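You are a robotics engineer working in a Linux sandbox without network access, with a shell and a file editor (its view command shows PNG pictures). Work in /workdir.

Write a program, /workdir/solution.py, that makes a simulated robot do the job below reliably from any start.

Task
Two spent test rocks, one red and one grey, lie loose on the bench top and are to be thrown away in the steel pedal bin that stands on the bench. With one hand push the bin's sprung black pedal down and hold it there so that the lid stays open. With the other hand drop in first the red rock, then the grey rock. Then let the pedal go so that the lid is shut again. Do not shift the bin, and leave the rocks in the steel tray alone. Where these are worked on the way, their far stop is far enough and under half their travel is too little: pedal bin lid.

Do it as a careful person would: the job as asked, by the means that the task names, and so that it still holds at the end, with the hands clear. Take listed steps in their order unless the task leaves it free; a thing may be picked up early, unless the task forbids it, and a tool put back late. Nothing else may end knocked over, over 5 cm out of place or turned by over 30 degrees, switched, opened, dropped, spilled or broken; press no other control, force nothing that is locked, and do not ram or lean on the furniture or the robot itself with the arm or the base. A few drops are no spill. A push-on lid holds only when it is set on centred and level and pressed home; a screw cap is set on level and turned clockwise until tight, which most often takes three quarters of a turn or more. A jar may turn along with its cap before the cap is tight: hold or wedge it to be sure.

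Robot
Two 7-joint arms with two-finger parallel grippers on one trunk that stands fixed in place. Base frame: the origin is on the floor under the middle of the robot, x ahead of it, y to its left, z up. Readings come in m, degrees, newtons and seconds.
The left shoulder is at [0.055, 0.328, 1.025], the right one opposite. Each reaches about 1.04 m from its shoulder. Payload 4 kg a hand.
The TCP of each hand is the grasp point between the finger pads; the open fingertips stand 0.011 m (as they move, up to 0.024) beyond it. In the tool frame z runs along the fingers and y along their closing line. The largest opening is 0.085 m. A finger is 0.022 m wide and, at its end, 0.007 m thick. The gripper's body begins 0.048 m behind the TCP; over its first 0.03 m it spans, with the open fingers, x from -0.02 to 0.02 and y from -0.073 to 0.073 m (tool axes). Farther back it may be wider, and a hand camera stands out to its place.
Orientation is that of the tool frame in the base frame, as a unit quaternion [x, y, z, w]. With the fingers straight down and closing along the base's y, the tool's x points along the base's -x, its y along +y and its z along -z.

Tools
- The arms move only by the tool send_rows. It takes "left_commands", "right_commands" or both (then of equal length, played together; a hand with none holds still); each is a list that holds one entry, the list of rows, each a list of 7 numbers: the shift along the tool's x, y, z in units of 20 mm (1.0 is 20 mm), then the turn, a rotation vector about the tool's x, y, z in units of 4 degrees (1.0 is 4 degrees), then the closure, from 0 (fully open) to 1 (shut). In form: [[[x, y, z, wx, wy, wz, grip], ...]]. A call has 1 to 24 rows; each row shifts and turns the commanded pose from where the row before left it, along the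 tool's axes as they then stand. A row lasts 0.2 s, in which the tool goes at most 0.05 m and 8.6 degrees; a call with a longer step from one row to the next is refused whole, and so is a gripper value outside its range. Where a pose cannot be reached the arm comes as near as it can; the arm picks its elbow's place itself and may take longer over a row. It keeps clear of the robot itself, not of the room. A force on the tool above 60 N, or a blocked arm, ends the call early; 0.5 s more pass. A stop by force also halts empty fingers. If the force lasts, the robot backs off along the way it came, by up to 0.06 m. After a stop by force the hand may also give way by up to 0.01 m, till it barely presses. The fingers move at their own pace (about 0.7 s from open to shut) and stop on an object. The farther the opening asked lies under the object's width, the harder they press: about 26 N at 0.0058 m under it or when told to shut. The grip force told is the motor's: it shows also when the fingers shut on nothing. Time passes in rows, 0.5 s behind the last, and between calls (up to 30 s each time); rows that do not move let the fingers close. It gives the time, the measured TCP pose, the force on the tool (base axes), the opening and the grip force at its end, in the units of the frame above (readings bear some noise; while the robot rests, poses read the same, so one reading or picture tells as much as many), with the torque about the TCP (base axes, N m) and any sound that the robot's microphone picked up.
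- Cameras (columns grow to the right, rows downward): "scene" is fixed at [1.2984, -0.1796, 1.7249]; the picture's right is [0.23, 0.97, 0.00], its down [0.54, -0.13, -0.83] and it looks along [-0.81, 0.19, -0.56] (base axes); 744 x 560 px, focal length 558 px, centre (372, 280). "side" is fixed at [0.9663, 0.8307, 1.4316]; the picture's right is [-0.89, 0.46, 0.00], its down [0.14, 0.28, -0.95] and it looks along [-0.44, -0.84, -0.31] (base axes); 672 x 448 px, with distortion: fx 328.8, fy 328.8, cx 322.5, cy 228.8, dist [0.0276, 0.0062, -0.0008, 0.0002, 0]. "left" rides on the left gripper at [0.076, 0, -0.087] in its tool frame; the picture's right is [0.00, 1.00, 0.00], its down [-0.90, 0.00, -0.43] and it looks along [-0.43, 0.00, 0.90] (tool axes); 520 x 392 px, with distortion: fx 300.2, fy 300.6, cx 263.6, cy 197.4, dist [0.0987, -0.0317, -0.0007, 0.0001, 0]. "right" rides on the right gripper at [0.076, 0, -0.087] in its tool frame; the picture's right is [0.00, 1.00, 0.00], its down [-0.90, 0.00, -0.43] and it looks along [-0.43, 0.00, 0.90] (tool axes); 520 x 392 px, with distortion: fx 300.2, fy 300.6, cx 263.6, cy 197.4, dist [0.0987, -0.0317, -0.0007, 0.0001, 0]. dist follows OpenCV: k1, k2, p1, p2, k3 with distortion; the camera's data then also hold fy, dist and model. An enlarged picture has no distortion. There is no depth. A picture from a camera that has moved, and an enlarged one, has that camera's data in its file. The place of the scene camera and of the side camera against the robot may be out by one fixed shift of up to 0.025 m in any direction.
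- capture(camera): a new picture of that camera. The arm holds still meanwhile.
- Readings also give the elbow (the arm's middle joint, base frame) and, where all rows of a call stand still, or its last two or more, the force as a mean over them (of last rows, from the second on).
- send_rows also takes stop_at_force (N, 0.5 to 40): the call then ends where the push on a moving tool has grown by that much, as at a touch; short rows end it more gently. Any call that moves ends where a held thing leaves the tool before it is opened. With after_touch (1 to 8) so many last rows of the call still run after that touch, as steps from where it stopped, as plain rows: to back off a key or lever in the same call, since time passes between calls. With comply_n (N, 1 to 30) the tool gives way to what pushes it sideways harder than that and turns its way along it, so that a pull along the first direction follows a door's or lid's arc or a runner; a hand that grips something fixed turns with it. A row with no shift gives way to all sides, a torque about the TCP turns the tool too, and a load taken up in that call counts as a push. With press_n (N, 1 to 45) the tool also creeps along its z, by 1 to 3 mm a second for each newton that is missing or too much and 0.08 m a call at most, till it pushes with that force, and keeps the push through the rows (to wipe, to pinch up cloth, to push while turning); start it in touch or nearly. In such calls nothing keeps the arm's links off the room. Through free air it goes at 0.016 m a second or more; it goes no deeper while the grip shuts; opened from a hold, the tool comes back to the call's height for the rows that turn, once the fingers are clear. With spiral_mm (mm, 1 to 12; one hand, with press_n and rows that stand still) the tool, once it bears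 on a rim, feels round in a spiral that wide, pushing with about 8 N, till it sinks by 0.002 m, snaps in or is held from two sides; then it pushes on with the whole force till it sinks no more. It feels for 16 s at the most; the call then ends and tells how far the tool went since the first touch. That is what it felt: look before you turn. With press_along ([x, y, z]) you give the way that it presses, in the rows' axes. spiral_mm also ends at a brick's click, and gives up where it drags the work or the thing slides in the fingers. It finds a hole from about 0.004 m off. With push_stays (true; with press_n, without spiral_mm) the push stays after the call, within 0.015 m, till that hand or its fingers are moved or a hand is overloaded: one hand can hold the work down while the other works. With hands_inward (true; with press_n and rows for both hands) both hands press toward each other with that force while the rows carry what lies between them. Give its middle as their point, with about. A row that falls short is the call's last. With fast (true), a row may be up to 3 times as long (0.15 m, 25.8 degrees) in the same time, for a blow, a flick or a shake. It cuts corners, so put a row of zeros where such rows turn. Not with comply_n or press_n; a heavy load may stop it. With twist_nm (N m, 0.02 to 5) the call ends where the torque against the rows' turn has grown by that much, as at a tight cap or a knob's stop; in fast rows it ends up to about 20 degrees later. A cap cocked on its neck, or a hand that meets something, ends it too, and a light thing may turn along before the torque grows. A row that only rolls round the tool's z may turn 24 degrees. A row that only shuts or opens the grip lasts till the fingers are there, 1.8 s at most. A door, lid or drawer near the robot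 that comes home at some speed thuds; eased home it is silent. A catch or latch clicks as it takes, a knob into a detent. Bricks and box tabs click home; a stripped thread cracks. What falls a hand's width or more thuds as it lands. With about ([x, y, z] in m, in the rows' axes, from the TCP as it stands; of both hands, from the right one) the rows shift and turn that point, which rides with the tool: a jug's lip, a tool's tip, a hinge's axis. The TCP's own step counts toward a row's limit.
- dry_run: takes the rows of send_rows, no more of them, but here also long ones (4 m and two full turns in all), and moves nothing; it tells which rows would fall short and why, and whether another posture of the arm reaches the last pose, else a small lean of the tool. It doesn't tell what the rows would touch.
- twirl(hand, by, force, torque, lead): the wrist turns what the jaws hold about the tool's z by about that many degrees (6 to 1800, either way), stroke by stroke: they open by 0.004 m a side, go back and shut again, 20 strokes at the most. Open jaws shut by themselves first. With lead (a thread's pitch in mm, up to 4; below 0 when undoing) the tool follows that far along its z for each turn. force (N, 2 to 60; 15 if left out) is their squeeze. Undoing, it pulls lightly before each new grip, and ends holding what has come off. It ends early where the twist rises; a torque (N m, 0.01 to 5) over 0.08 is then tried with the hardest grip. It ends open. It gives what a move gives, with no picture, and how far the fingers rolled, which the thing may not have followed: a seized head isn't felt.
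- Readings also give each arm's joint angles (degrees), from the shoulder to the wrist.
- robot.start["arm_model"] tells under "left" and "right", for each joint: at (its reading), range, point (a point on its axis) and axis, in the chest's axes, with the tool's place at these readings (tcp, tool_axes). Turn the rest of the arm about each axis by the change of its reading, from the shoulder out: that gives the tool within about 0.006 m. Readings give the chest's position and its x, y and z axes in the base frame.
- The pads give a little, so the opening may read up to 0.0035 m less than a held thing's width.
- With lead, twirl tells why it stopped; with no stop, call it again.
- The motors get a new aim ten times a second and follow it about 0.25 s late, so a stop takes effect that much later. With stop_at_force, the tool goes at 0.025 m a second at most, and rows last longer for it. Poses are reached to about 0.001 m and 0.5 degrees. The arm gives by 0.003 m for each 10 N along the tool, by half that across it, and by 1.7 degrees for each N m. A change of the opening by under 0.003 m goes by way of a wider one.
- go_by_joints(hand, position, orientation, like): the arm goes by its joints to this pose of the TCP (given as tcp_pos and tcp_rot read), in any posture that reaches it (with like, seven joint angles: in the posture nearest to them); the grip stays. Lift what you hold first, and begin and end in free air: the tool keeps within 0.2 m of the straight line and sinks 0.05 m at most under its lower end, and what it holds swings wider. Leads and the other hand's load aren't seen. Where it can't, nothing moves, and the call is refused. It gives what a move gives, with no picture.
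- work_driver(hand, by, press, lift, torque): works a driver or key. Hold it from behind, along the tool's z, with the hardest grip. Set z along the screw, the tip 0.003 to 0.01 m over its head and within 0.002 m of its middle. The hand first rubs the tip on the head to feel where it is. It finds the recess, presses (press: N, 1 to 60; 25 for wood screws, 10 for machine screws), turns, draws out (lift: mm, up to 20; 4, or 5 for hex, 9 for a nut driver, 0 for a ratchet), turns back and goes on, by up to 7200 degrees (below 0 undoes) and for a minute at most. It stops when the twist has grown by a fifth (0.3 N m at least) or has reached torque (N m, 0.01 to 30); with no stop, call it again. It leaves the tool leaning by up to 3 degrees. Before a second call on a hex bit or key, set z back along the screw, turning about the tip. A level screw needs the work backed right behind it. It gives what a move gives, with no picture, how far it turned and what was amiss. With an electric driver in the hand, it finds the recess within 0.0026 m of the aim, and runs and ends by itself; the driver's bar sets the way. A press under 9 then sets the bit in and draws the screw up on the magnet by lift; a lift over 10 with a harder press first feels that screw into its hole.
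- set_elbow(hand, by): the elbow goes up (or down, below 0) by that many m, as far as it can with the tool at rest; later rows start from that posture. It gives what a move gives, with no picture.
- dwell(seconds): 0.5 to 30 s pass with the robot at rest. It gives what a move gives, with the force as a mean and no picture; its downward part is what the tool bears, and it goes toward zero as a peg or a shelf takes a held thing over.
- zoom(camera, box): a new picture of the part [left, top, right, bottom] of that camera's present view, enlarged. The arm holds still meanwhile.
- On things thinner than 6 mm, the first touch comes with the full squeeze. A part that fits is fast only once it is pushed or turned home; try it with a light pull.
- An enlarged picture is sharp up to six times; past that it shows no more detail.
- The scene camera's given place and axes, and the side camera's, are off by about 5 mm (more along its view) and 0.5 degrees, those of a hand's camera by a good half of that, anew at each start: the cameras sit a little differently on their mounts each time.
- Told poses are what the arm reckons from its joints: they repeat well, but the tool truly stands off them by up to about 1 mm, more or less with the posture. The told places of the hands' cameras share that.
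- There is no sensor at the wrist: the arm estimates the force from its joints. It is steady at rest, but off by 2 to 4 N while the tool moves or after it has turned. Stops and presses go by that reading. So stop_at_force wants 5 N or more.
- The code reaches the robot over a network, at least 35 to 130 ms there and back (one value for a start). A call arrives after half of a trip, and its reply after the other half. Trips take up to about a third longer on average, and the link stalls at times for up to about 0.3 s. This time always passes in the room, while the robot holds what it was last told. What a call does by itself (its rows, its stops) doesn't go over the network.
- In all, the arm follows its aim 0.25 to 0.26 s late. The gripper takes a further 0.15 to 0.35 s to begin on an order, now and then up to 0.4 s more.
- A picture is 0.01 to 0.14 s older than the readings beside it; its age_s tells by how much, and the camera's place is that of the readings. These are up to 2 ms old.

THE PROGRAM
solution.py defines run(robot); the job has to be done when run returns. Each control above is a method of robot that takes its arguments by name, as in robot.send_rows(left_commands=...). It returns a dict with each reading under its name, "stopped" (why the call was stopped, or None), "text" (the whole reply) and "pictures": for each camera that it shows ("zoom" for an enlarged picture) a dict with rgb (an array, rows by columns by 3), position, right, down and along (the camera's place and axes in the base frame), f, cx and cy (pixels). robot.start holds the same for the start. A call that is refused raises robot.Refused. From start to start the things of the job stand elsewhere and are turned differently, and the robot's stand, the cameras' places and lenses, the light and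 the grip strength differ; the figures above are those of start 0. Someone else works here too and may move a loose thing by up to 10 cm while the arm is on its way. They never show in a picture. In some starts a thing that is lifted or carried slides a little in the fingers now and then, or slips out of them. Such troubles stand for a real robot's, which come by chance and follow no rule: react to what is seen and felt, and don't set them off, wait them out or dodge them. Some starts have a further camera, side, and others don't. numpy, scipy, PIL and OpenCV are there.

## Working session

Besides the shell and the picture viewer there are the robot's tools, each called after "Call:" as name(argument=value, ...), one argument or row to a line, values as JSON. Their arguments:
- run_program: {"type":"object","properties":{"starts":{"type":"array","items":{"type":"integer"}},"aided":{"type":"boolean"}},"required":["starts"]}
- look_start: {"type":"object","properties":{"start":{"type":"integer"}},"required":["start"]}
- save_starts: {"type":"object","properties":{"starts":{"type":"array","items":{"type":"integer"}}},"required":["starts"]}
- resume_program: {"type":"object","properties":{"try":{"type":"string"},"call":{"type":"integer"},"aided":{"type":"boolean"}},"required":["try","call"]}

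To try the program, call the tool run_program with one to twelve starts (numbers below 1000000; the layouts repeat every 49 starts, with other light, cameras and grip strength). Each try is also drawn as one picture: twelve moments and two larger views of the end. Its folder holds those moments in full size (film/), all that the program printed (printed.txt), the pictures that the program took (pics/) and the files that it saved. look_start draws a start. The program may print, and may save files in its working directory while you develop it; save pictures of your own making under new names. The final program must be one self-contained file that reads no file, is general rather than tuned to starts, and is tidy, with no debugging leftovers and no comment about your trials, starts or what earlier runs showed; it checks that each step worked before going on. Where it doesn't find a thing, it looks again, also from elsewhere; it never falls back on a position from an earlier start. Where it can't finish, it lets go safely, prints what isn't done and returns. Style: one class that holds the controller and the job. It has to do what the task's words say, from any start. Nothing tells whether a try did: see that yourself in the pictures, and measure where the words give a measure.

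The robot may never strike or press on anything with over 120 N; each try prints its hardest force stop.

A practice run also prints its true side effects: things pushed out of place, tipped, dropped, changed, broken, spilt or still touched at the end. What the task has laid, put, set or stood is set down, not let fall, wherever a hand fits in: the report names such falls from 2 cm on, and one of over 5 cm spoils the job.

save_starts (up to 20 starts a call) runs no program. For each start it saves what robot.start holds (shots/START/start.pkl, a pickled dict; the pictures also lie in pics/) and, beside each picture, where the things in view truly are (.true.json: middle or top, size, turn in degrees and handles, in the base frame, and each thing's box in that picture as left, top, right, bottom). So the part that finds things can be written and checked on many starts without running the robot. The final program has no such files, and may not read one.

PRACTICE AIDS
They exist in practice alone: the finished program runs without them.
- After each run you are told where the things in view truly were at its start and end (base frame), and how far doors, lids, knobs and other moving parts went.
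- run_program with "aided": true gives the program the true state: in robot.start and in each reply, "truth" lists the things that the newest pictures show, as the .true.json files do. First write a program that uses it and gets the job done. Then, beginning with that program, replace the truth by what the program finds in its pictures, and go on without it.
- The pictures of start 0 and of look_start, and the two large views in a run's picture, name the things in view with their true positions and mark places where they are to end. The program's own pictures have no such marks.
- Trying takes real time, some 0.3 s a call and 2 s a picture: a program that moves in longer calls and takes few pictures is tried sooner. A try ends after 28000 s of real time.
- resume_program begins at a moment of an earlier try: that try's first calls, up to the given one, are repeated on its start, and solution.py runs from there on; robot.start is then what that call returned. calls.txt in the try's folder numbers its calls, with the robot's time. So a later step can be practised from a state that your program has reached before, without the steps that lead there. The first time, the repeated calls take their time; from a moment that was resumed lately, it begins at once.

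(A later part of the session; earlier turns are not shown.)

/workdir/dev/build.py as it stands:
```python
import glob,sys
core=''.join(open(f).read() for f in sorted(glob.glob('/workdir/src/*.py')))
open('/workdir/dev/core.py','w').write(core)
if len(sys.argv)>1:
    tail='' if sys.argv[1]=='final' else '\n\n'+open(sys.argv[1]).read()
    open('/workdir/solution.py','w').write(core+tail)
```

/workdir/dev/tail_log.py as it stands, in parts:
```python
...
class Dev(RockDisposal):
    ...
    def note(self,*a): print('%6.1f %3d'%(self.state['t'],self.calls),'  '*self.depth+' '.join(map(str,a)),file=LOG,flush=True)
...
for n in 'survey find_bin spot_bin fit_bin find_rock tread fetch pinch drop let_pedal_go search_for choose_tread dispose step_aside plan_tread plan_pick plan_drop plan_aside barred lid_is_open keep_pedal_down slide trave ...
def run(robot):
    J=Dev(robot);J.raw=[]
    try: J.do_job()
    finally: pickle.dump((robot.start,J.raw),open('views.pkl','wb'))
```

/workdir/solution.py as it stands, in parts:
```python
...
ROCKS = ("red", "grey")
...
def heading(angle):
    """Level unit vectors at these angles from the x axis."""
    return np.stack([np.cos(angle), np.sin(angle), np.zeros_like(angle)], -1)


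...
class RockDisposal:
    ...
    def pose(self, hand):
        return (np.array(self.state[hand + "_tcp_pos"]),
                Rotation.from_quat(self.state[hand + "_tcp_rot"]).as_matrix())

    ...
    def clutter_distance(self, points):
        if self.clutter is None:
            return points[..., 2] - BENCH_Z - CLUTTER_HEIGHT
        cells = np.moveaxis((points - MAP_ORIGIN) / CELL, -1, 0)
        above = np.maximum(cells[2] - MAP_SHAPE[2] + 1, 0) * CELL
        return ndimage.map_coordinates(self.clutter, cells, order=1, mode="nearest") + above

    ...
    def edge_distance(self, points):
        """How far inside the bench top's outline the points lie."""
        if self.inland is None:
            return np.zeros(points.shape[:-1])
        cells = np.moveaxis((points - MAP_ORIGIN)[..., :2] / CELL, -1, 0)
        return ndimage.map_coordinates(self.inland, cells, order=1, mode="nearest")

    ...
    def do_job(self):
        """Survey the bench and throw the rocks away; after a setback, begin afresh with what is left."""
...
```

Call:
run_program(
  starts=[1961,1962,1964,1965,1966,1972,1973,1974,1979,1980,1984,1986],
)

```text
start 1961: the program ran to its end; ended at 211 s after 105 calls; force stops 0; side effects: none; picture: runs/025_start1961/film.png
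truly, at the start (base frame, m): pedal bin lid middle [0.623, -0.213, 1.138], turned to -0.0 degrees (shut 0.0, open 94.0); test rock middle [0.424, 0.084, 0.789], turned 139.0 degrees; pedal bin middle [0.624, -0.212, 0.947], turned -43.0 degrees; test rock middle [0.497, 0.236, 0.789], turned 153.0 degrees; pedal middle [0.521, -0.321, 0.814], turned to -0.0 degrees (shut 0.0, open 6.0)
truly, at the end (base frame, m): pedal bin lid middle [0.624, -0.213, 1.138], turned to -0.0 degrees (shut 0.0, open 94.0); test rock middle [0.7, -0.162, 0.813], turned 2.0 degrees; pedal bin middle [0.624, -0.212, 0.947], turned -43.0 degrees; test rock middle [0.713, -0.225, 0.813], turned 53.0 degrees
truly, parts that move: pedal bin lid turns from 0 (shut) to 94 (open) degrees: -0 at the start, -0 to 68.2 on the way, -0 at the end; pedal turns from 0 (shut) to 6 (open) degrees: -0 at the start, -0 to 6.5 on the way, -0 at the end
Done: both rocks are in the bin and its lid is shut.

start 1962: the program ran to its end; ended at 225 s after 108 calls; force stops 0; side effects: none; picture: runs/025_start1962/film.png
truly, at the start (base frame, m): pedal bin lid middle [0.646, -0.196, 1.138], turned to -0.0 degrees (shut 0.0, open 94.0); test rock middle [0.481, 0.119, 0.789], turned 46.0 degrees; pedal bin middle [0.646, -0.197, 0.947], turned 169.0 degrees; test rock middle [0.563, 0.305, 0.789], turned 34.0 degrees; soil tamper middle [0.62, 0.18, 0.842], turned -90.0 degrees
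truly, at the end (base frame, m): pedal bin lid middle [0.646, -0.196, 1.138], turned to -0.0 degrees (shut 0.0, open 94.0); test rock middle [0.699, -0.262, 0.813], turned -78.0 degrees; pedal bin middle [0.646, -0.197, 0.947], turned 169.0 degrees; test rock middle [0.687, -0.208, 0.813], turned -67.0 degrees
truly, parts that move: pedal bin lid turns from 0 (shut) to 94 (open) degrees: -0 at the start, -0 to 68.2 on the way, -0 at the end; pedal turns from 0 (shut) to 6 (open) degrees: -0 at the start, -0 to 6.5 on the way, -0 at the end; bench scale tare button slides from 0 (shut) to 2 (open) mm: -0 at the start, -0 to -0 on the way, -0 at the end
Done: both rocks are in the bin and its lid is shut.

start 1964: the program ran to its end; ended at 222 s after 103 calls; force stops 0; side effects: none; picture: runs/025_start1964/film.png
truly, at the start (base frame, m): pedal bin lid middle [0.382, -0.66, 1.138], turned to -0.0 degrees (shut 0.0, open 94.0); test rock middle [0.47, -0.373, 0.789], turned 51.0 degrees; pedal bin middle [0.383, -0.66, 0.947], turned -104.0 degrees; test rock middle [0.573, -0.281, 0.789], turned -153.0 degrees; pedal middle [0.238, -0.624, 0.814], turned to -0.0 degrees (shut 0.0, open 6.0)
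truly, at the end (base frame, m): pedal bin lid middle [0.382, -0.66, 1.138], turned to -0.0 degrees (shut 0.0, open 94.0); test rock middle [0.398, -0.572, 0.807], turned 153.0 degrees; pedal bin middle [0.383, -0.66, 0.947], turned -104.0 degrees; test rock middle [0.347, -0.683, 0.813], turned 136.0 degrees
truly, parts that move: pedal bin lid turns from 0 (shut) to 94 (open) degrees: -0 at the start, -0 to 68.2 on the way, -0 at the end; pedal turns from 0 (shut) to 6 (open) degrees: -0 at the start, -0 to 6.5 on the way, -0 at the end; bench scale tare button slides from 0 (shut) to 2 (open) mm: -0 at the start, -0 to -0 on the way, -0 at the end
Done: both rocks are in the bin and its lid is shut.

start 1965: the program ran to its end; ended at 229 s after 105 calls; force stops 0; side effects: none; picture: runs/025_start1965/film.png
truly, at the start (base frame, m): pedal bin lid middle [0.731, -0.041, 1.138], turned to -0.0 degrees (shut 0.0, open 94.0); test rock middle [0.563, 0.178, 0.789], turned 158.0 degrees; pedal bin middle [0.731, -0.042, 0.947], turned -166.0 degrees; test rock middle [0.587, 0.452, 0.789], turned -57.0 degrees
truly, at the end (base frame, m): pedal bin lid middle [0.731, -0.041, 1.138], turned to -0.0 degrees (shut 0.0, open 94.0); test rock middle [0.782, 0.019, 0.807], turned 66.0 degrees; pedal bin middle [0.731, -0.042, 0.947], turned -166.0 degrees; test rock middle [0.769, -0.117, 0.813], turned -166.0 degrees
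truly, parts that move: pedal bin lid turns from 0 (shut) to 94 (open) degrees: -0 at the start, -0 to 68.2 on the way, -0 at the end; pedal turns from 0 (shut) to 6 (open) degrees: -0 at the start, -0 to 6.5 on the way, -0 at the end
Done: both rocks are in the bin and its lid is shut.

start 1966: the program ran to its end; ended at 249 s after 111 calls; force stops 0; side effects: none; picture: runs/025_start1966/film.png
truly, at the start (base frame, m): pedal bin lid middle [0.729, -0.051, 1.138], turned to -0.0 degrees (shut 0.0, open 94.0); test rock middle [0.555, 0.079, 0.789], turned 36.0 degrees; pedal bin middle [0.729, -0.05, 0.947], turned 0.0 degrees; test rock middle [0.466, 0.332, 0.789], turned -69.0 degrees
truly, at the end (base frame, m): pedal bin lid middle [0.73, -0.051, 1.138], turned to -0.0 degrees (shut 0.0, open 94.0); test rock middle [0.785, -0.117, 0.807], turned -24.0 degrees; pedal bin middle [0.73, -0.05, 0.947], turned 0.0 degrees; test rock middle [0.63, -0.048, 0.815], turned 97.0 degrees
truly, parts that move: pedal bin lid turns from 0 (shut) to 94 (open) degrees: -0 at the start, -0 to 68.2 on the way, -0 at the end; pedal turns from 0 (shut) to 6 (open) degrees: -0 at the start, -0 to 6.5 on the way, -0 at the end; bench scale tare button slides from 0 (shut) to 2 (open) mm: -0 at the start, -0 to -0 on the way, -0 at the end
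Done: both rocks are in the bin and its lid is shut.

start 1972: the program ran to its end; ended at 223 s after 113 calls; force stops 0; side effects: none; picture: runs/025_start1972/film.png
truly, at the start (base frame, m): pedal bin lid middle [0.681, -0.082, 1.138], turned to -0.0 degrees (shut 0.0, open 94.0); test rock middle [0.472, -0.04, 0.789], turned 127.0 degrees; pedal bin middle [0.681, -0.083, 0.947], turned -174.0 degrees; test rock middle [0.537, 0.204, 0.789], turned 69.0 degrees
truly, at the end (base frame, m): pedal bin lid middle [0.681, -0.082, 1.138], turned to -0.0 degrees (shut 0.0, open 94.0); test rock middle [0.769, -0.118, 0.807], turned 18.0 degrees; pedal bin middle [0.681, -0.083, 0.947], turned -174.0 degrees; test rock middle [0.751, -0.073, 0.813], turned 66.0 degrees
truly, parts that move: pedal bin lid turns from 0 (shut) to 94 (open) degrees: -0 at the start, -0 to 68.2 on the way, -0 at the end; pedal turns from 0 (shut) to 6 (open) degrees: -0 at the start, -0 to 6.5 on the way, -0 at the end; bench scale tare button slides from 0 (shut) to 2 (open) mm: -0 at the start, -0 to -0 on the way, -0 at the end
Done: both rocks are in the bin and its lid is shut.

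start 1973: the program ran to its end; ended at 213 s after 110 calls; force stops 0; side effects: none; picture: runs/025_start1973/film.png
truly, at the start (base frame, m): pedal bin lid middle [0.638, -0.207, 1.138], turned to -0.0 degrees (shut 0.0, open 94.0); test rock middle [0.383, -0.076, 0.789], turned 160.0 degrees; pedal bin middle [0.638, -0.206, 0.947], turned -7.0 degrees; test rock middle [0.578, 0.159, 0.789], turned 49.0 degrees; pedal middle [0.618, -0.355, 0.814], turned to -0.0 degrees (shut 0.0, open 6.0)
truly, at the end (base frame, m): pedal bin lid middle [0.638, -0.207, 1.138], turned to -0.0 degrees (shut 0.0, open 94.0); test rock middle [0.551, -0.184, 0.807], turned -60.0 degrees; pedal bin middle [0.638, -0.206, 0.947], turned -7.0 degrees; test rock middle [0.555, -0.238, 0.812], turned 171.0 degrees
truly, parts that move: pedal bin lid turns from 0 (shut) to 94 (open) degrees: -0 at the start, -0 to 68.2 on the way, -0 at the end; pedal turns from 0 (shut) to 6 (open) degrees: -0 at the start, -0 to 6.5 on the way, -0 at the end; bench scale tare button slides from 0 (shut) to 2 (open) mm: -0 at the start, -0 to -0 on the way, -0 at the end
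Done: both rocks are in the bin and its lid is shut.

start 1974: the program ran to its end; ended at 227 s after 115 calls; force stops 0; side effects: none; picture: runs/025_start1974/film.png
truly, at the start (base frame, m): pedal bin lid middle [0.624, 0.058, 1.138], turned to -0.0 degrees (shut 0.0, open 94.0); test rock middle [0.493, 0.302, 0.789], turned -125.0 degrees; pedal bin middle [0.624, 0.059, 0.947], turned -24.0 degrees; test rock middle [0.4, 0.361, 0.789], turned 144.0 degrees; soil tamper middle [0.69, 0.315, 0.842], turned -90.0 degrees; pedal middle [0.562, -0.078, 0.814], turned to -0.0 degrees (shut 0.0, open 6.0)
truly, at the end (base frame, m): pedal bin lid middle [0.624, 0.058, 1.138], turned to -0.0 degrees (shut 0.0, open 94.0); test rock middle [0.665, 0.127, 0.813], turned -164.0 degrees; pedal bin middle [0.624, 0.059, 0.947], turned -24.0 degrees; test rock middle [0.692, 0.086, 0.812], turned -132.0 degrees
truly, parts that move: pedal bin lid turns from 0 (shut) to 94 (open) degrees: -0 at the start, -0 to 68.2 on the way, -0 at the end; pedal turns from 0 (shut) to 6 (open) degrees: -0 at the start, -0 to 6.5 on the way, -0 at the end; bench scale tare button slides from 0 (shut) to 2 (open) mm: -0 at the start, -0 to -0 on the way, -0 at the end
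Done: both rocks are in the bin and its lid is shut.

start 1979: the program ran to its end; ended at 266 s after 121 calls; force stops 0; side effects: none; picture: runs/025_start1979/film.png
truly, at the start (base frame, m): pedal bin lid middle [0.679, -0.281, 1.138], turned to -0.0 degrees (shut 0.0, open 94.0); test rock middle [0.497, 0.195, 0.789], turned 175.0 degrees; pedal bin middle [0.678, -0.28, 0.947], turned 45.0 degrees; test rock middle [0.619, 0.303, 0.789], turned -26.0 degrees
truly, at the end (base frame, m): pedal bin lid middle [0.679, -0.281, 1.138], turned to -0.0 degrees (shut 0.0, open 94.0); test rock middle [0.734, -0.296, 0.813], turned 47.0 degrees; pedal bin middle [0.679, -0.28, 0.947], turned 46.0 degrees; test rock middle [0.692, -0.369, 0.812], turned 174.0 degrees
truly, parts that move: pedal bin lid turns from 0 (shut) to 94 (open) degrees: -0 at the start, -0 to 68.2 on the way, -0 at the end; pedal turns from 0 (shut) to 6 (open) degrees: -0 at the start, -0 to 6.5 on the way, -0 at the end; bench scale tare button slides from 0 (shut) to 2 (open) mm: -0 at the start, -0 to -0 on the way, -0 at the end
Done: both rocks are in the bin and its lid is shut.

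start 1980: the program ran to its end; ended at 223 s after 108 calls; force stops 0; side effects: none; picture: runs/025_start1980/film.png
truly, at the start (base frame, m): pedal bin lid middle [0.625, -0.215, 1.138], turned to -0.0 degrees (shut 0.0, open 94.0); test rock middle [0.431, 0.024, 0.789], turned 141.0 degrees; pedal bin middle [0.626, -0.216, 0.947], turned -136.0 degrees; test rock middle [0.394, 0.124, 0.789], turned 140.0 degrees; pedal middle [0.523, -0.107, 0.814], turned to -0.0 degrees (shut 0.0, open 6.0)
truly, at the end (base frame, m): pedal bin lid middle [0.625, -0.215, 1.138], turned to -0.0 degrees (shut 0.0, open 94.0); test rock middle [0.683, -0.284, 0.807], turned 1.0 degrees; pedal bin middle [0.626, -0.216, 0.947], turned -137.0 degrees; test rock middle [0.65, -0.212, 0.82], turned -176.0 degrees
truly, parts that move: pedal bin lid turns from 0 (shut) to 94 (open) degrees: -0 at the start, -0 to 68.2 on the way, -0 at the end; pedal turns from 0 (shut) to 6 (open) degrees: -0 at the start, -0 to 6.5 on the way, -0 at the end
Done: both rocks are in the bin and its lid is shut.

start 1984: the program ran to its end; ended at 206 s after 110 calls; force stops 0; side effects: none; picture: runs/025_start1984/film.png
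truly, at the start (base frame, m): pedal bin lid middle [0.624, -0.204, 1.138], turned to -0.0 degrees (shut 0.0, open 94.0); test rock middle [0.42, -0.175, 0.789], turned -132.0 degrees; pedal bin middle [0.625, -0.204, 0.947], turned -88.0 degrees; test rock middle [0.506, 0.08, 0.789], turned -64.0 degrees; pedal middle [0.475, -0.208, 0.814], turned to -0.0 degrees (shut 0.0, open 6.0)
truly, at the end (base frame, m): pedal bin lid middle [0.624, -0.204, 1.138], turned to -0.0 degrees (shut 0.0, open 94.0); test rock middle [0.526, -0.218, 0.821], turned 137.0 degrees; pedal bin middle [0.625, -0.204, 0.947], turned -89.0 degrees; test rock middle [0.685, -0.275, 0.812], turned -80.0 degrees
truly, parts that move: pedal bin lid turns from 0 (shut) to 94 (open) degrees: -0 at the start, -0 to 68.2 on the way, -0 at the end; pedal turns from 0 (shut) to 6 (open) degrees: -0 at the start, -0 to 6.5 on the way, -0 at the end
Done: both rocks are in the bin and its lid is shut.

start 1986: the program ran to its end; ended at 226 s after 106 calls; force stops 0; side effects: none; picture: runs/025_start1986/film.png
truly, at the start (base frame, m): pedal bin lid middle [0.689, -0.224, 1.138], turned to -0.0 degrees (shut 0.0, open 94.0); test rock middle [0.861, 0.056, 0.789], turned 93.0 degrees; pedal bin middle [0.689, -0.225, 0.947], turned 147.0 degrees; test rock middle [0.813, 0.269, 0.789], turned -169.0 degrees
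truly, at the end (base frame, m): pedal bin lid middle [0.69, -0.224, 1.138], turned to -0.0 degrees (shut 0.0, open 94.0); test rock middle [0.697, -0.302, 0.807], turned -94.0 degrees; pedal bin middle [0.689, -0.225, 0.947], turned 147.0 degrees; test rock middle [0.701, -0.257, 0.814], turned -78.0 degrees
truly, parts that move: pedal bin lid turns from 0 (shut) to 94 (open) degrees: -0 at the start, -0 to 68.2 on the way, -0 at the end; bench scale tare button slides from 0 (shut) to 2 (open) mm: -0 at the start, -0 to -0 on the way, -0 at the end; pedal turns from 0 (shut) to 6 (open) degrees: -0 at the start, -0 to 6.5 on the way, -0 at the end
Done: both rocks are in the bin and its lid is shut.
```

```bash
cd /workdir && python3 dev/anom.py 025 110 | grep -v '^ *$' | cut -c1-150; echo; for d in runs/02[35]_start*; do echo -n "$(basename $d | cut -c10-) "; grep -A1 "pinch .*  -> True" -B2 $d/log.txt | grep set_opening | awk '{printf "%s ",$NF}'; echo; done | paste - - - -
```

```text
025_start1961 {'pick': '0.064', 'drop': '0.044', 'read': '0.025'}   200.5 96 LIKE [-39.0, 1.0, -44.0, 62.0, -8.0, 105.0, -121.0] miss [12.0, -1.0, 13.
025_start1962 {'pick': '0.044', 'drop': '0.035', 'read': '0.025'} early
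025_start1964 {'pick': '0.059', 'drop': '0.030', 'read': '0.026'}   221.5 103 lid_is_open scene right left -> None
025_start1965 {'pick': '0.064', 'drop': '0.032', 'read': '0.025'} early lidthud
025_start1966 {'pick': '0.064', 'drop': '0.034', 'read': '0.027'}  lidthud
025_start1972 {'pick': '0.036', 'drop': '0.042', 'read': '0.025'} early
025_start1973 {'pick': '0.064', 'drop': '0.040', 'read': '0.025'} 
025_start1974 {'pick': '0.064', 'drop': '0.024', 'read': '0.026'} 
025_start1979 {'pick': '0.059', 'drop': '0.004', 'read': '0.023'} 
025_start1980 {'pick': '0.044', 'drop': '0.036', 'read': '0.026'} early
025_start1984 {'pick': '0.064', 'drop': '0.036', 'read': '0.027'} early lidthud
025_start1986 {'pick': '0.062', 'drop': '0.041', 'read': '0.028'} early

1001 0.048 0.048 0.038 0.038 	1003 0.048 0.048 0.037 0.037 	1005 0.042 0.042 0.037 0.037 	1007 0.042 0.042 0.042 0.042 
1008 0.041 0.041 0.037 0.037 	1009 0.041 0.041 0.040 0.040 	1010 0.044 0.044 0.040 0.040 	1014 0.041 0.041 0.038 0.038 
983 0.043 0.043 0.041 0.041 	991 0.044 0.044 0.048 0.048 	995 0.043 0.043 0.037 0.037 	996 0.041 0.041 0.038 0.038 
1961 0.042 0.042 0.041 0.041 	1962 0.041 0.041 0.037 0.037 	1964 0.041 0.041 0.040 0.040 	1965 0.041 0.041 0.037 0.037 
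1966 0.043 0.043 0.038 0.038 	1972 0.043 0.043 0.038 0.038 	1973 0.044 0.044 0.037 0.037 	1974 0.042 0.042 0.044 0.044 
1979 0.044 0.044 0.038 0.038 	1980 0.042 0.042 0.037 0.037 	1984 0.046 0.046 0.038 0.038 	1986 0.048 0.048 0.037 0.037 
```

```bash
cd /workdir && python3 - <<'E'
s=open('dev/tail_log.py').read()
s=s.split('def run(robot):')[0]+'''
class Faulty(Dev):
    def setup(self):
        self.rng=np.random.default_rng(int(self.robot.start['pictures']['scene']['rgb'].astype(np.int64).sum())+SALT)
        k=self.rng.integers(2);self.move_me,self.slip_me=ROCKS[k],ROCKS[1-k];self.slip_in=int(self.rng.integers(1,5))
    def fetch(self,name):
        if name==self.move_me and name in self.rocks:
            self.move_me=None
            for _ in range(200):
                p=self.rocks[name]['place']+self.rng.uniform(.04,.1)*heading(np.array(self.rng.uniform(0,6.28)))
                if self.edge_distance(p[None])[0]>.03 and self.clutter_distance(p[None])[0]>.05 and np.linalg.norm((p-self.bin)[:2])>.2 and all(np.linalg.norm(p-r['place'])>.06 for n,r in self.rocks.items() if n!=name): break
            print('FAULT stored place of',name,'off by',np.round(p-self.rocks[name]['place'],2)[:2]);self.note('FAULT move',name)
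            self.rocks[name]={**self.rocks[name],'place':p}
        return super().fetch(name)
    def command(self,control,**k):
        r=super().command(control,**k)
        h=self.carrier
        if h and self.to_do[0]==self.slip_me and control=='go_by_joints' and k['hand']==h:
            self.slip_in-=1
            if self.slip_in==0:
                self.slip_me=None;print('FAULT let go of',self.to_do[0],'at',self.pose(h)[0].round(2));self.note('FAULT slip')
                self.robot.send_rows(**{h+'_commands':[[[0.]*6+[0.25]]*3]});self.calls+=1
                r=super().command('send_rows',**{h+'_commands':[[[0.]*6+[1.]]*6]});r={**r,'stopped':'fault'}
        return r
SALT=0
def run(robot):
    J=Faulty(robot);J.raw=[];J.setup()
    try: J.do_job()
    finally: pickle.dump((robot.start,J.raw),open('views.pkl','wb'))
'''
open('dev/tail_fault.py','w').write(s)
E
python3 dev/build.py dev/tail_fault.py && python3 -c "import ast;ast.parse(open('solution.py').read())"
```

```text
(no output)
```

Call:
run_program(
  starts=[2940,2942,2947,2950,2957,2958,2962,2971],
)

```text
start 2940: the program ran to its end; ended at 217 s after 107 calls; force stops 0; side effects: none; picture: runs/026_start2940/film.png
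truly, at the start (base frame, m): pedal bin lid middle [0.707, -0.168, 1.138], turned to -0.0 degrees (shut 0.0, open 94.0); test rock middle [0.442, 0.249, 0.789], turned 36.0 degrees; pedal bin middle [0.708, -0.168, 0.947], turned -78.0 degrees; test rock middle [0.618, 0.338, 0.789], turned 29.0 degrees; pedal middle [0.561, -0.199, 0.814], turned to -0.0 degrees (shut 0.0, open 6.0)
truly, at the end (base frame, m): pedal bin lid middle [0.707, -0.168, 1.138], turned to -0.0 degrees (shut 0.0, open 94.0); test rock middle [0.622, -0.187, 0.807], turned -172.0 degrees; pedal bin middle [0.708, -0.168, 0.947], turned -78.0 degrees; test rock middle [0.808, -0.161, 0.812], turned -75.0 degrees
truly, parts that move: pedal bin lid turns from 0 (shut) to 94 (open) degrees: -0 at the start, -0 to 68.2 on the way, -0 at the end; pedal turns from 0 (shut) to 6 (open) degrees: -0 at the start, -0 to 6.5 on the way, -0 at the end; bench scale tare button slides from 0 (shut) to 2 (open) mm: -0 at the start, -0 to -0 on the way, -0 at the end
FAULT stored place of red off by [ 0.08 -0.04]
Done: both rocks are in the bin and its lid is shut.

start 2942: the program ran to its end; ended at 457 s after 209 calls; force stops 0; side effects: none; picture: runs/026_start2942/film.png
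truly, at the start (base frame, m): pedal bin lid middle [0.646, -0.196, 1.138], turned to -0.0 degrees (shut 0.0, open 94.0); test rock middle [0.481, 0.119, 0.789], turned 46.0 degrees; pedal bin middle [0.646, -0.197, 0.947], turned 169.0 degrees; test rock middle [0.563, 0.305, 0.789], turned 34.0 degrees; soil tamper middle [0.62, 0.18, 0.842], turned -90.0 degrees
truly, at the end (base frame, m): pedal bin lid middle [0.647, -0.196, 1.138], turned to -0.0 degrees (shut 0.0, open 94.0); test rock middle [0.602, -0.275, 0.819], turned 45.0 degrees; pedal bin middle [0.646, -0.197, 0.947], turned 169.0 degrees; test rock middle [0.554, -0.211, 0.818], turned -148.0 degrees
truly, parts that move: pedal bin lid turns from 0 (shut) to 94 (open) degrees: -0 at the start, -0 to 68.2 on the way, -0 at the end; pedal turns from 0 (shut) to 6 (open) degrees: -0 at the start, -0 to 6.5 on the way, -0 at the end; bench scale tare button slides from 0 (shut) to 2 (open) mm: -0 at the start, -0 to -0 on the way, -0 at the end
FAULT let go of red at [0.74 0.19 1.1 ]
STOP t=194 stopped (left hand): the held thing left the tool; the commanded pose is now the measured 
Setback: no way to the pedal was found.
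FAULT stored place of grey off by [ 0.03 -0.03]
Done: both rocks are in the bin and its lid is shut.

start 2947: the program ran to its end; ended at 285 s after 138 calls; force stops 0; side effects: none; picture: runs/026_start2947/film.png
truly, at the start (base frame, m): pedal bin lid middle [0.713, -0.007, 1.138], turned to -0.0 degrees (shut 0.0, open 94.0); test rock middle [0.524, 0.206, 0.789], turned 107.0 degrees; pedal bin middle [0.714, -0.007, 0.947], turned -94.0 degrees; test rock middle [0.622, 0.403, 0.789], turned 126.0 degrees
truly, at the end (base frame, m): pedal bin lid middle [0.714, -0.006, 1.138], turned to -0.0 degrees (shut 0.0, open 94.0); test rock middle [0.723, -0.096, 0.813], turned 17.0 degrees; pedal bin middle [0.715, -0.007, 0.947], turned -94.0 degrees; test rock middle [0.783, -0.078, 0.812], turned 25.0 degrees
truly, parts that move: pedal bin lid turns from 0 (shut) to 94 (open) degrees: -0 at the start, -0 to 68.2 on the way, -0 at the end; pedal turns from 0 (shut) to 6 (open) degrees: -0 at the start, -0 to 6.5 on the way, -0 at the end
FAULT let go of red at [0.65 0.01 1.2 ]
The red rock left the hand at the bin's mouth and is nowhere on the bench.
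FAULT stored place of grey off by [-0.06 -0.06]
Done: both rocks are in the bin and its lid is shut.

start 2950: the program ran to its end; ended at 333 s after 167 calls; force stops 0; side effects: none; picture: runs/026_start2950/film.png
truly, at the start (base frame, m): pedal bin lid middle [0.673, -0.255, 1.138], turned to -0.0 degrees (shut 0.0, open 94.0); test rock middle [0.428, 0.092, 0.789], turned -80.0 degrees; pedal bin middle [0.674, -0.255, 0.947], turned -75.0 degrees; test rock middle [0.554, 0.257, 0.789], turned 16.0 degrees; pedal middle [0.529, -0.294, 0.814], turned to -0.0 degrees (shut 0.0, open 6.0); soil tamper middle [0.593, 0.13, 0.842], turned -90.0 degrees
truly, at the end (base frame, m): pedal bin lid middle [0.673, -0.255, 1.138], turned to -0.0 degrees (shut 0.0, open 94.0); pedal bin middle [0.674, -0.255, 0.947], turned -75.0 degrees; test rock middle [0.839, -0.156, 0.792], turned -75.0 degrees
truly, parts that move: pedal bin lid turns from 0 (shut) to 94 (open) degrees: -0 at the start, -0 to 68.2 on the way, -0 at the end; pedal turns from 0 (shut) to 6 (open) degrees: -0 at the start, -0 to 6.5 on the way, -0 at the end; bench scale tare button slides from 0 (shut) to 2 (open) mm: -0 at the start, -0 to -0 on the way, -0 at the end
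FAULT stored place of red off by [0.01 0.06]
FAULT let go of grey at [0.56 0.06 1.09]
Setback: the grey rock could not be picked up.
Setback: the pedal, the rocks and the bin's mouth can't all be reached.
Setback: the pedal, the rocks and the bin's mouth can't all be reached.
Not done: not in the bin: the grey rock

start 2957: the program ran to its end; ended at 278 s after 144 calls; force stops 0; side effects: none; picture: runs/026_start2957/film.png
truly, at the start (base frame, m): pedal bin lid middle [0.737, -0.175, 1.138], turned to -0.0 degrees (shut 0.0, open 94.0); test rock middle [0.503, 0.1, 0.789], turned 103.0 degrees; pedal bin middle [0.738, -0.176, 0.947], turned -148.0 degrees; test rock middle [0.541, 0.368, 0.789], turned 167.0 degrees
truly, at the end (base frame, m): pedal bin lid middle [0.738, -0.175, 1.138], turned to -0.0 degrees (shut 0.0, open 94.0); test rock middle [0.81, -0.231, 0.813], turned -25.0 degrees; pedal bin middle [0.738, -0.176, 0.947], turned -148.0 degrees; test rock middle [0.722, -0.083, 0.819], turned 121.0 degrees
truly, parts that move: pedal bin lid turns from 0 (shut) to 94 (open) degrees: -0 at the start, -0 to 68.2 on the way, -0 at the end; pedal turns from 0 (shut) to 6 (open) degrees: -0 at the start, -0 to 6.5 on the way, -0 at the end
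FAULT let go of red at [ 0.77 -0.06  1.24]
The red rock left the hand at the bin's mouth and is nowhere on the bench.
FAULT stored place of grey off by [0.09 0.04]
Done: both rocks are in the bin and its lid is shut.

start 2958: the program ran to its end; ended at 282 s after 132 calls; force stops 0; side effects: none; picture: runs/026_start2958/film.png
truly, at the start (base frame, m): pedal bin lid middle [0.608, -0.151, 1.138], turned to -0.0 degrees (shut 0.0, open 94.0); test rock middle [0.589, 0.058, 0.789], turned -14.0 degrees; pedal bin middle [0.608, -0.15, 0.947], turned 0.0 degrees; test rock middle [0.437, 0.324, 0.789], turned 87.0 degrees; pedal middle [0.608, -0.3, 0.814], turned to -0.0 degrees (shut 0.0, open 6.0)
truly, at the end (base frame, m): pedal bin lid middle [0.609, -0.151, 1.138], turned to -0.0 degrees (shut 0.0, open 94.0); test rock middle [0.521, -0.175, 0.813], turned -4.0 degrees; pedal bin middle [0.609, -0.15, 0.947], turned 0.0 degrees; test rock middle [0.6, -0.21, 0.812], turned -33.0 degrees
truly, parts that move: pedal bin lid turns from 0 (shut) to 94 (open) degrees: -0 at the start, -0 to 68.3 on the way, -0 at the end; pedal turns from 0 (shut) to 6 (open) degrees: -0 at the start, -0 to 6.5 on the way, -0 at the end; bench scale tare button slides from 0 (shut) to 2 (open) mm: -0 at the start, -0 to -0 on the way, -0 at the end
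FAULT stored place of red off by [-0.06  0.06]
FAULT let go of grey at [0.71 0.19 1.05]
Done: both rocks are in the bin and its lid is shut.

start 2962: the program ran to its end; ended at 246 s after 131 calls; force stops 0; side effects: none; picture: runs/026_start2962/film.png
truly, at the start (base frame, m): pedal bin lid middle [0.736, -0.132, 1.138], turned to -0.0 degrees (shut 0.0, open 94.0); test rock middle [0.598, 0.102, 0.789], turned -91.0 degrees; pedal bin middle [0.737, -0.132, 0.947], turned -86.0 degrees; test rock middle [0.614, 0.273, 0.789], turned 15.0 degrees; pedal middle [0.587, -0.143, 0.814], turned to -0.0 degrees (shut 0.0, open 6.0)
truly, at the end (base frame, m): pedal bin lid middle [0.736, -0.132, 1.138], turned to -0.0 degrees (shut 0.0, open 94.0); test rock middle [0.686, -0.093, 0.807], turned 125.0 degrees; pedal bin middle [0.737, -0.132, 0.947], turned -86.0 degrees; test rock middle [0.693, -0.176, 0.812], turned 162.0 degrees
truly, parts that move: pedal bin lid turns from 0 (shut) to 94 (open) degrees: -0 at the start, -0 to 68.2 on the way, -0 at the end; pedal turns from 0 (shut) to 6 (open) degrees: -0 at the start, -0 to 6.5 on the way, -0 at the end; bench scale tare button slides from 0 (shut) to 2 (open) mm: -0 at the start, -0 to -0 on the way, -0 at the end
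FAULT let go of red at [ 0.64 -0.14  1.23]
The red rock left the hand at the bin's mouth and is nowhere on the bench.
FAULT stored place of grey off by [-0.05  0.02]
Done: both rocks are in the bin and its lid is shut.

start 2971: the program ran to its end; ended at 264 s after 133 calls; force stops 0; side effects: none; picture: runs/026_start2971/film.png
truly, at the start (base frame, m): pedal bin lid middle [0.687, -0.079, 1.138], turned to -0.0 degrees (shut 0.0, open 94.0); test rock middle [0.594, 0.195, 0.789], turned 78.0 degrees; pedal bin middle [0.688, -0.078, 0.947], turned -60.0 degrees; test rock middle [0.564, 0.407, 0.789], turned -38.0 degrees; pedal middle [0.558, -0.153, 0.814], turned to -0.0 degrees (shut 0.0, open 6.0)
truly, at the end (base frame, m): pedal bin lid middle [0.688, -0.078, 1.138], turned to -0.0 degrees (shut 0.0, open 94.0); test rock middle [0.744, -0.102, 0.807], turned -101.0 degrees; pedal bin middle [0.688, -0.078, 0.947], turned -60.0 degrees; test rock middle [0.611, -0.1, 0.813], turned 126.0 degrees
truly, parts that move: pedal bin lid turns from 0 (shut) to 94 (open) degrees: -0 at the start, -0 to 68.2 on the way, -0 at the end; pedal turns from 0 (shut) to 6 (open) degrees: -0 at the start, -0 to 6.5 on the way, -0 at the end; bench scale tare button slides from 0 (shut) to 2 (open) mm: -0 at the start, -0 to -0 on the way, -0 at the end
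FAULT let go of red at [0.62 0.06 1.19]
FAULT stored place of grey off by [ 0.04 -0.03]
Done: both rocks are in the bin and its lid is shut.
```

```bash
cd /workdir && awk '/FAULT slip/{p=1} p' runs/026_start2942/log.txt | grep -v "look \|match\|height\|keep_pedal\|  gaps" | cut -c1-190 | sed 's/   */ /g' | head -75
```

```text
 101.4 52 FAULT slip
 106.8 54 go_to left -> False
 106.8 54 travel left -> False
 106.8 54 drop red -> False
 106.8 54 > fetch red
 109.0 55 set_opening left -> 0.072
 109.0 55 > search_for red
 111.5 57 find_rock red -> rock [0.795, 0.185]
 111.5 57 search_for red -> [view]
 111.5 57 plan_pick left 1 -> gap 0.002 cost 0.066 genes [1.043, 0.576, -0.082]
 111.5 57 plan_pick left 2 -> gap 0.002 cost 0.066 genes [1.028, 0.579, -0.091]
 111.5 57 plan_pick left 3 -> gap 0.001 cost 0.066 genes [1.056, 0.573, -0.07]
 111.5 57 fetch red -> False
 111.5 57 > let_pedal_go
 111.5 57 > step_aside left
 111.5 57 step_aside left -> True
 143.4 65 let_pedal_go -> None
 157.3 71 > fetch red
 158.7 72 set_opening left -> 0.072
 158.7 72 plan_pick left 1 -> gap 0.001 cost 0.066 genes [1.064, 0.57, -0.063]
 158.7 72 plan_pick left 2 -> gap 0.002 cost 0.066 genes [1.047, 0.575, -0.078]
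 158.7 72 plan_pick left 3 -> gap 0.002 cost 0.066 genes [1.055, 0.576, -0.073]
 171.5 76 > pinch red
 171.5 77 find_rock red -> rock [0.792, 0.184]
 174.9 79 find_rock red -> rock [0.792, 0.183]
 180.0 81 set_opening left -> 0.046
 181.4 82 set_opening left -> 0.046
 184.0 83 pinch red -> True
 184.0 83 fetch red -> True
 184.0 83 > choose_tread
 184.0 83 plan_pick left 1 -> gap 0.043 cost 0.007 genes [-0.785, 0.023, -0.022]
 184.0 83 plan_drop left 1 -> gap 0.039 cost 0.023 genes [-0.037, 0.014, -0.042, -1.042, 0.746, 0.362, 0.064, -0.422]
 184.0 83 plan_pick left 1 -> gap 0.042 cost 0.007 genes [-0.784, 0.012, -0.016]
 184.0 83 plan_tread right 1 -> gap 0.028 cost 0.017 genes [0.164, 0.005, 1.144, 0.702, 1.775]
 184.0 83 plan_drop left 1 -> gap 0.037 cost 0.022 genes [-0.002, -0.001, -0.011, -1.155, 0.786, -3.489, 0.762, 0.081]
 184.0 83 plan_pick left 1 -> gap 0.042 cost 0.007 genes [-0.783, 0.023, -0.017]
 184.0 83 choose_tread -> gap 0.028 cost 0.017 genes [0.164, 0.005, 1.144, 0.702, 1.775]
 184.0 83 > tread
 189.3 84 set_opening right -> 0.000
 189.3 84 > step_aside left
 189.3 84 plan_aside left -> gap 0.068 cost 0.034 genes [-0.204, 0.207, 0.008, 3.168, 0.006, -2.525]
 195.1 86 !! go_by_joints stopped (left hand): the held thing left the tool; the commanded pose is now the measured one ['heard: thud'] [([0.374, -0.335, 1.3], [-1.1, -3.3, -3.6], 0.0
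 195.1 86 go_to left -> False
 195.1 86 travel left -> False
 195.1 86 step_aside left -> False
 195.1 86 EXC tread Stuck('no way to the pedal was found')
 195.1 86 EXC dispose Stuck('no way to the pedal was found')
 195.1 86 > stand_down
 202.4 90 stand_down -> None
 202.4 90 > survey
 202.4 90 > find_bin
 202.4 94 spot_bin -> [[0.65, -0.198], 2.9064512]
 238.1 114 fit_bin -> [0.651, -0.197, 1.396]
 241.7 116 fit_bin -> [0.65, -0.198, 1.389]
 241.7 116 find_bin -> None
 241.7 116 find_rock red -> rock [0.677, 0.197]
 241.7 116 find_rock grey -> rock [0.562, 0.303]
 241.7 116 survey -> None
 241.7 116 > choose_tread
 241.7 116 plan_pick left 1 -> gap -0.001 cost 0.060 genes [2.471, -0.113, -0.065]
 241.7 116 plan_pick left 2 -> gap -0.001 cost 0.059 genes [-3.816, -0.115, -0.07]
 241.7 116 plan_pick left 3 -> gap -0.002 cost 0.058 genes [1.482, -0.133, 0.084]
 241.7 116 plan_pick left 1 -> gap 0.042 cost 0.005 genes [-0.786, 0.014, -0.023]
 241.7 116 plan_pick right 1 -> gap -0.024 cost 0.107 genes [3.143, 0.516, 0.032]
 241.7 116 plan_pick right 2 -> gap -0.024 cost 0.107 genes [-3.132, 0.51, 0.038]
 241.7 116 plan_pick right 3 -> gap -0.024 cost 0.109 genes [-3.067, 0.498, 0.07]
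 241.7 116 plan_drop left 1 -> gap 0.033 cost 0.017 genes [-0.011, -0.006, 0.008, -1.168, 0.651, 2.706, 0.218, -0.084]
 241.7 116 plan_pick left 1 -> gap 0.042 cost 0.005 genes [-0.784, 0.022, -0.019]
 241.7 116 plan_tread right 1 -> gap 0.026 cost 0.018 genes [0.162, 0.018, 0.966, 0.752, 1.886]
 241.7 116 plan_drop left 1 -> gap 0.039 cost 0.019 genes [-0.031, 0.001, -0.016, -1.145, 0.742, 2.788, 0.517, 0.673]
 241.7 116 plan_pick left 1 -> gap 0.043 cost 0.005 genes [-0.776, 0.018, -0.024]
 241.7 116 choose_tread -> gap 0.026 cost 0.018 genes [0.162, 0.018, 0.966, 0.752, 1.886]
 241.7 116 > dispose red
 241.7 116 plan_pick left -> gap 0.000 cost 0.060 genes [-1.137, 0.236, -0.089]
 241.7 116 barred red -> True
```

```bash
cd /workdir && awk '/FAULT slip/{p=1} p' runs/026_start2950/log.txt | grep -v "look \|match\|height\|keep_pedal\|  gaps" | cut -c1-130 | sed 's/   */ /g' | head -48
```

```text
 152.8 79 FAULT slip
 157.1 81 go_to left -> False
 157.1 81 travel left -> False
 157.1 81 drop grey -> False
 157.1 81 > fetch grey
 159.3 82 set_opening left -> 0.072
 159.3 82 > search_for grey
 161.7 84 find_rock grey -> rock [0.845, -0.162]
 161.7 84 search_for grey -> [view]
 161.7 84 plan_pick left 1 -> gap -0.021 cost 0.100 genes [-2.374, -0.741, 0.058]
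 161.7 84 plan_pick left 2 -> gap -0.021 cost 0.100 genes [3.931, -0.743, 0.044]
 161.7 84 plan_pick left 3 -> gap -0.021 cost 0.100 genes [-2.357, -0.741, 0.047]
 161.7 84 fetch grey -> False
 161.7 84 > let_pedal_go
 161.7 84 > step_aside left
 161.7 84 step_aside left -> True
 197.8 93 let_pedal_go -> None
 202.7 96 > fetch grey
 204.8 97 set_opening left -> 0.072
 204.8 97 plan_pick left 1 -> gap -0.021 cost 0.100 genes [-2.36, -0.742, 0.048]
 204.8 97 plan_pick left 2 -> gap -0.021 cost 0.100 genes [3.93, -0.745, 0.032]
 204.8 97 plan_pick left 3 -> gap -0.021 cost 0.100 genes [3.925, -0.75, 0.029]
 204.8 97 fetch grey -> False
 204.8 97 EXC dispose Stuck('the grey rock could not be picked up')
 204.8 97 > stand_down
 214.2 100 stand_down -> None
 214.2 100 > survey
 214.2 100 > find_bin
 214.2 104 spot_bin -> [[0.68, -0.258], 1.5773875]
 248.0 125 fit_bin -> [0.679, -0.256, -2.88]
 254.7 129 fit_bin -> [0.679, -0.257, -2.883]
 254.7 129 find_bin -> None
 254.7 129 find_rock grey -> rock [0.84, -0.157]
 254.7 129 survey -> None
 254.7 129 > choose_tread
 254.7 129 plan_pick left 1 -> gap -0.019 cost 0.102 genes [3.924, -0.737, 0.016]
 254.7 129 plan_pick left 2 -> gap -0.019 cost 0.102 genes [3.92, -0.757, 0.016]
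 254.7 129 plan_pick left 3 -> gap -0.019 cost 0.102 genes [-2.35, -0.743, 0.011]
 254.7 129 plan_pick right 1 -> gap -0.019 cost 0.103 genes [-2.378, -0.749, 0.029]
 254.7 129 plan_pick right 2 -> gap -0.019 cost 0.103 genes [-2.388, -0.749, 0.038]
 254.7 129 plan_pick right 3 -> gap -0.019 cost 0.103 genes [-2.364, -0.746, 0.02]
 254.7 129 EXC choose_tread Stuck("the pedal, the rocks and the bin's mouth can't all be reached")
 254.7 129 > stand_down
 278.4 137 stand_down -> None
 278.4 137 > survey
 278.4 137 > find_bin
 278.4 141 spot_bin -> [[0.68, -0.258], 1.6591136]
 307.8 158 fit_bin -> [0.679, -0.256, -2.875]
```

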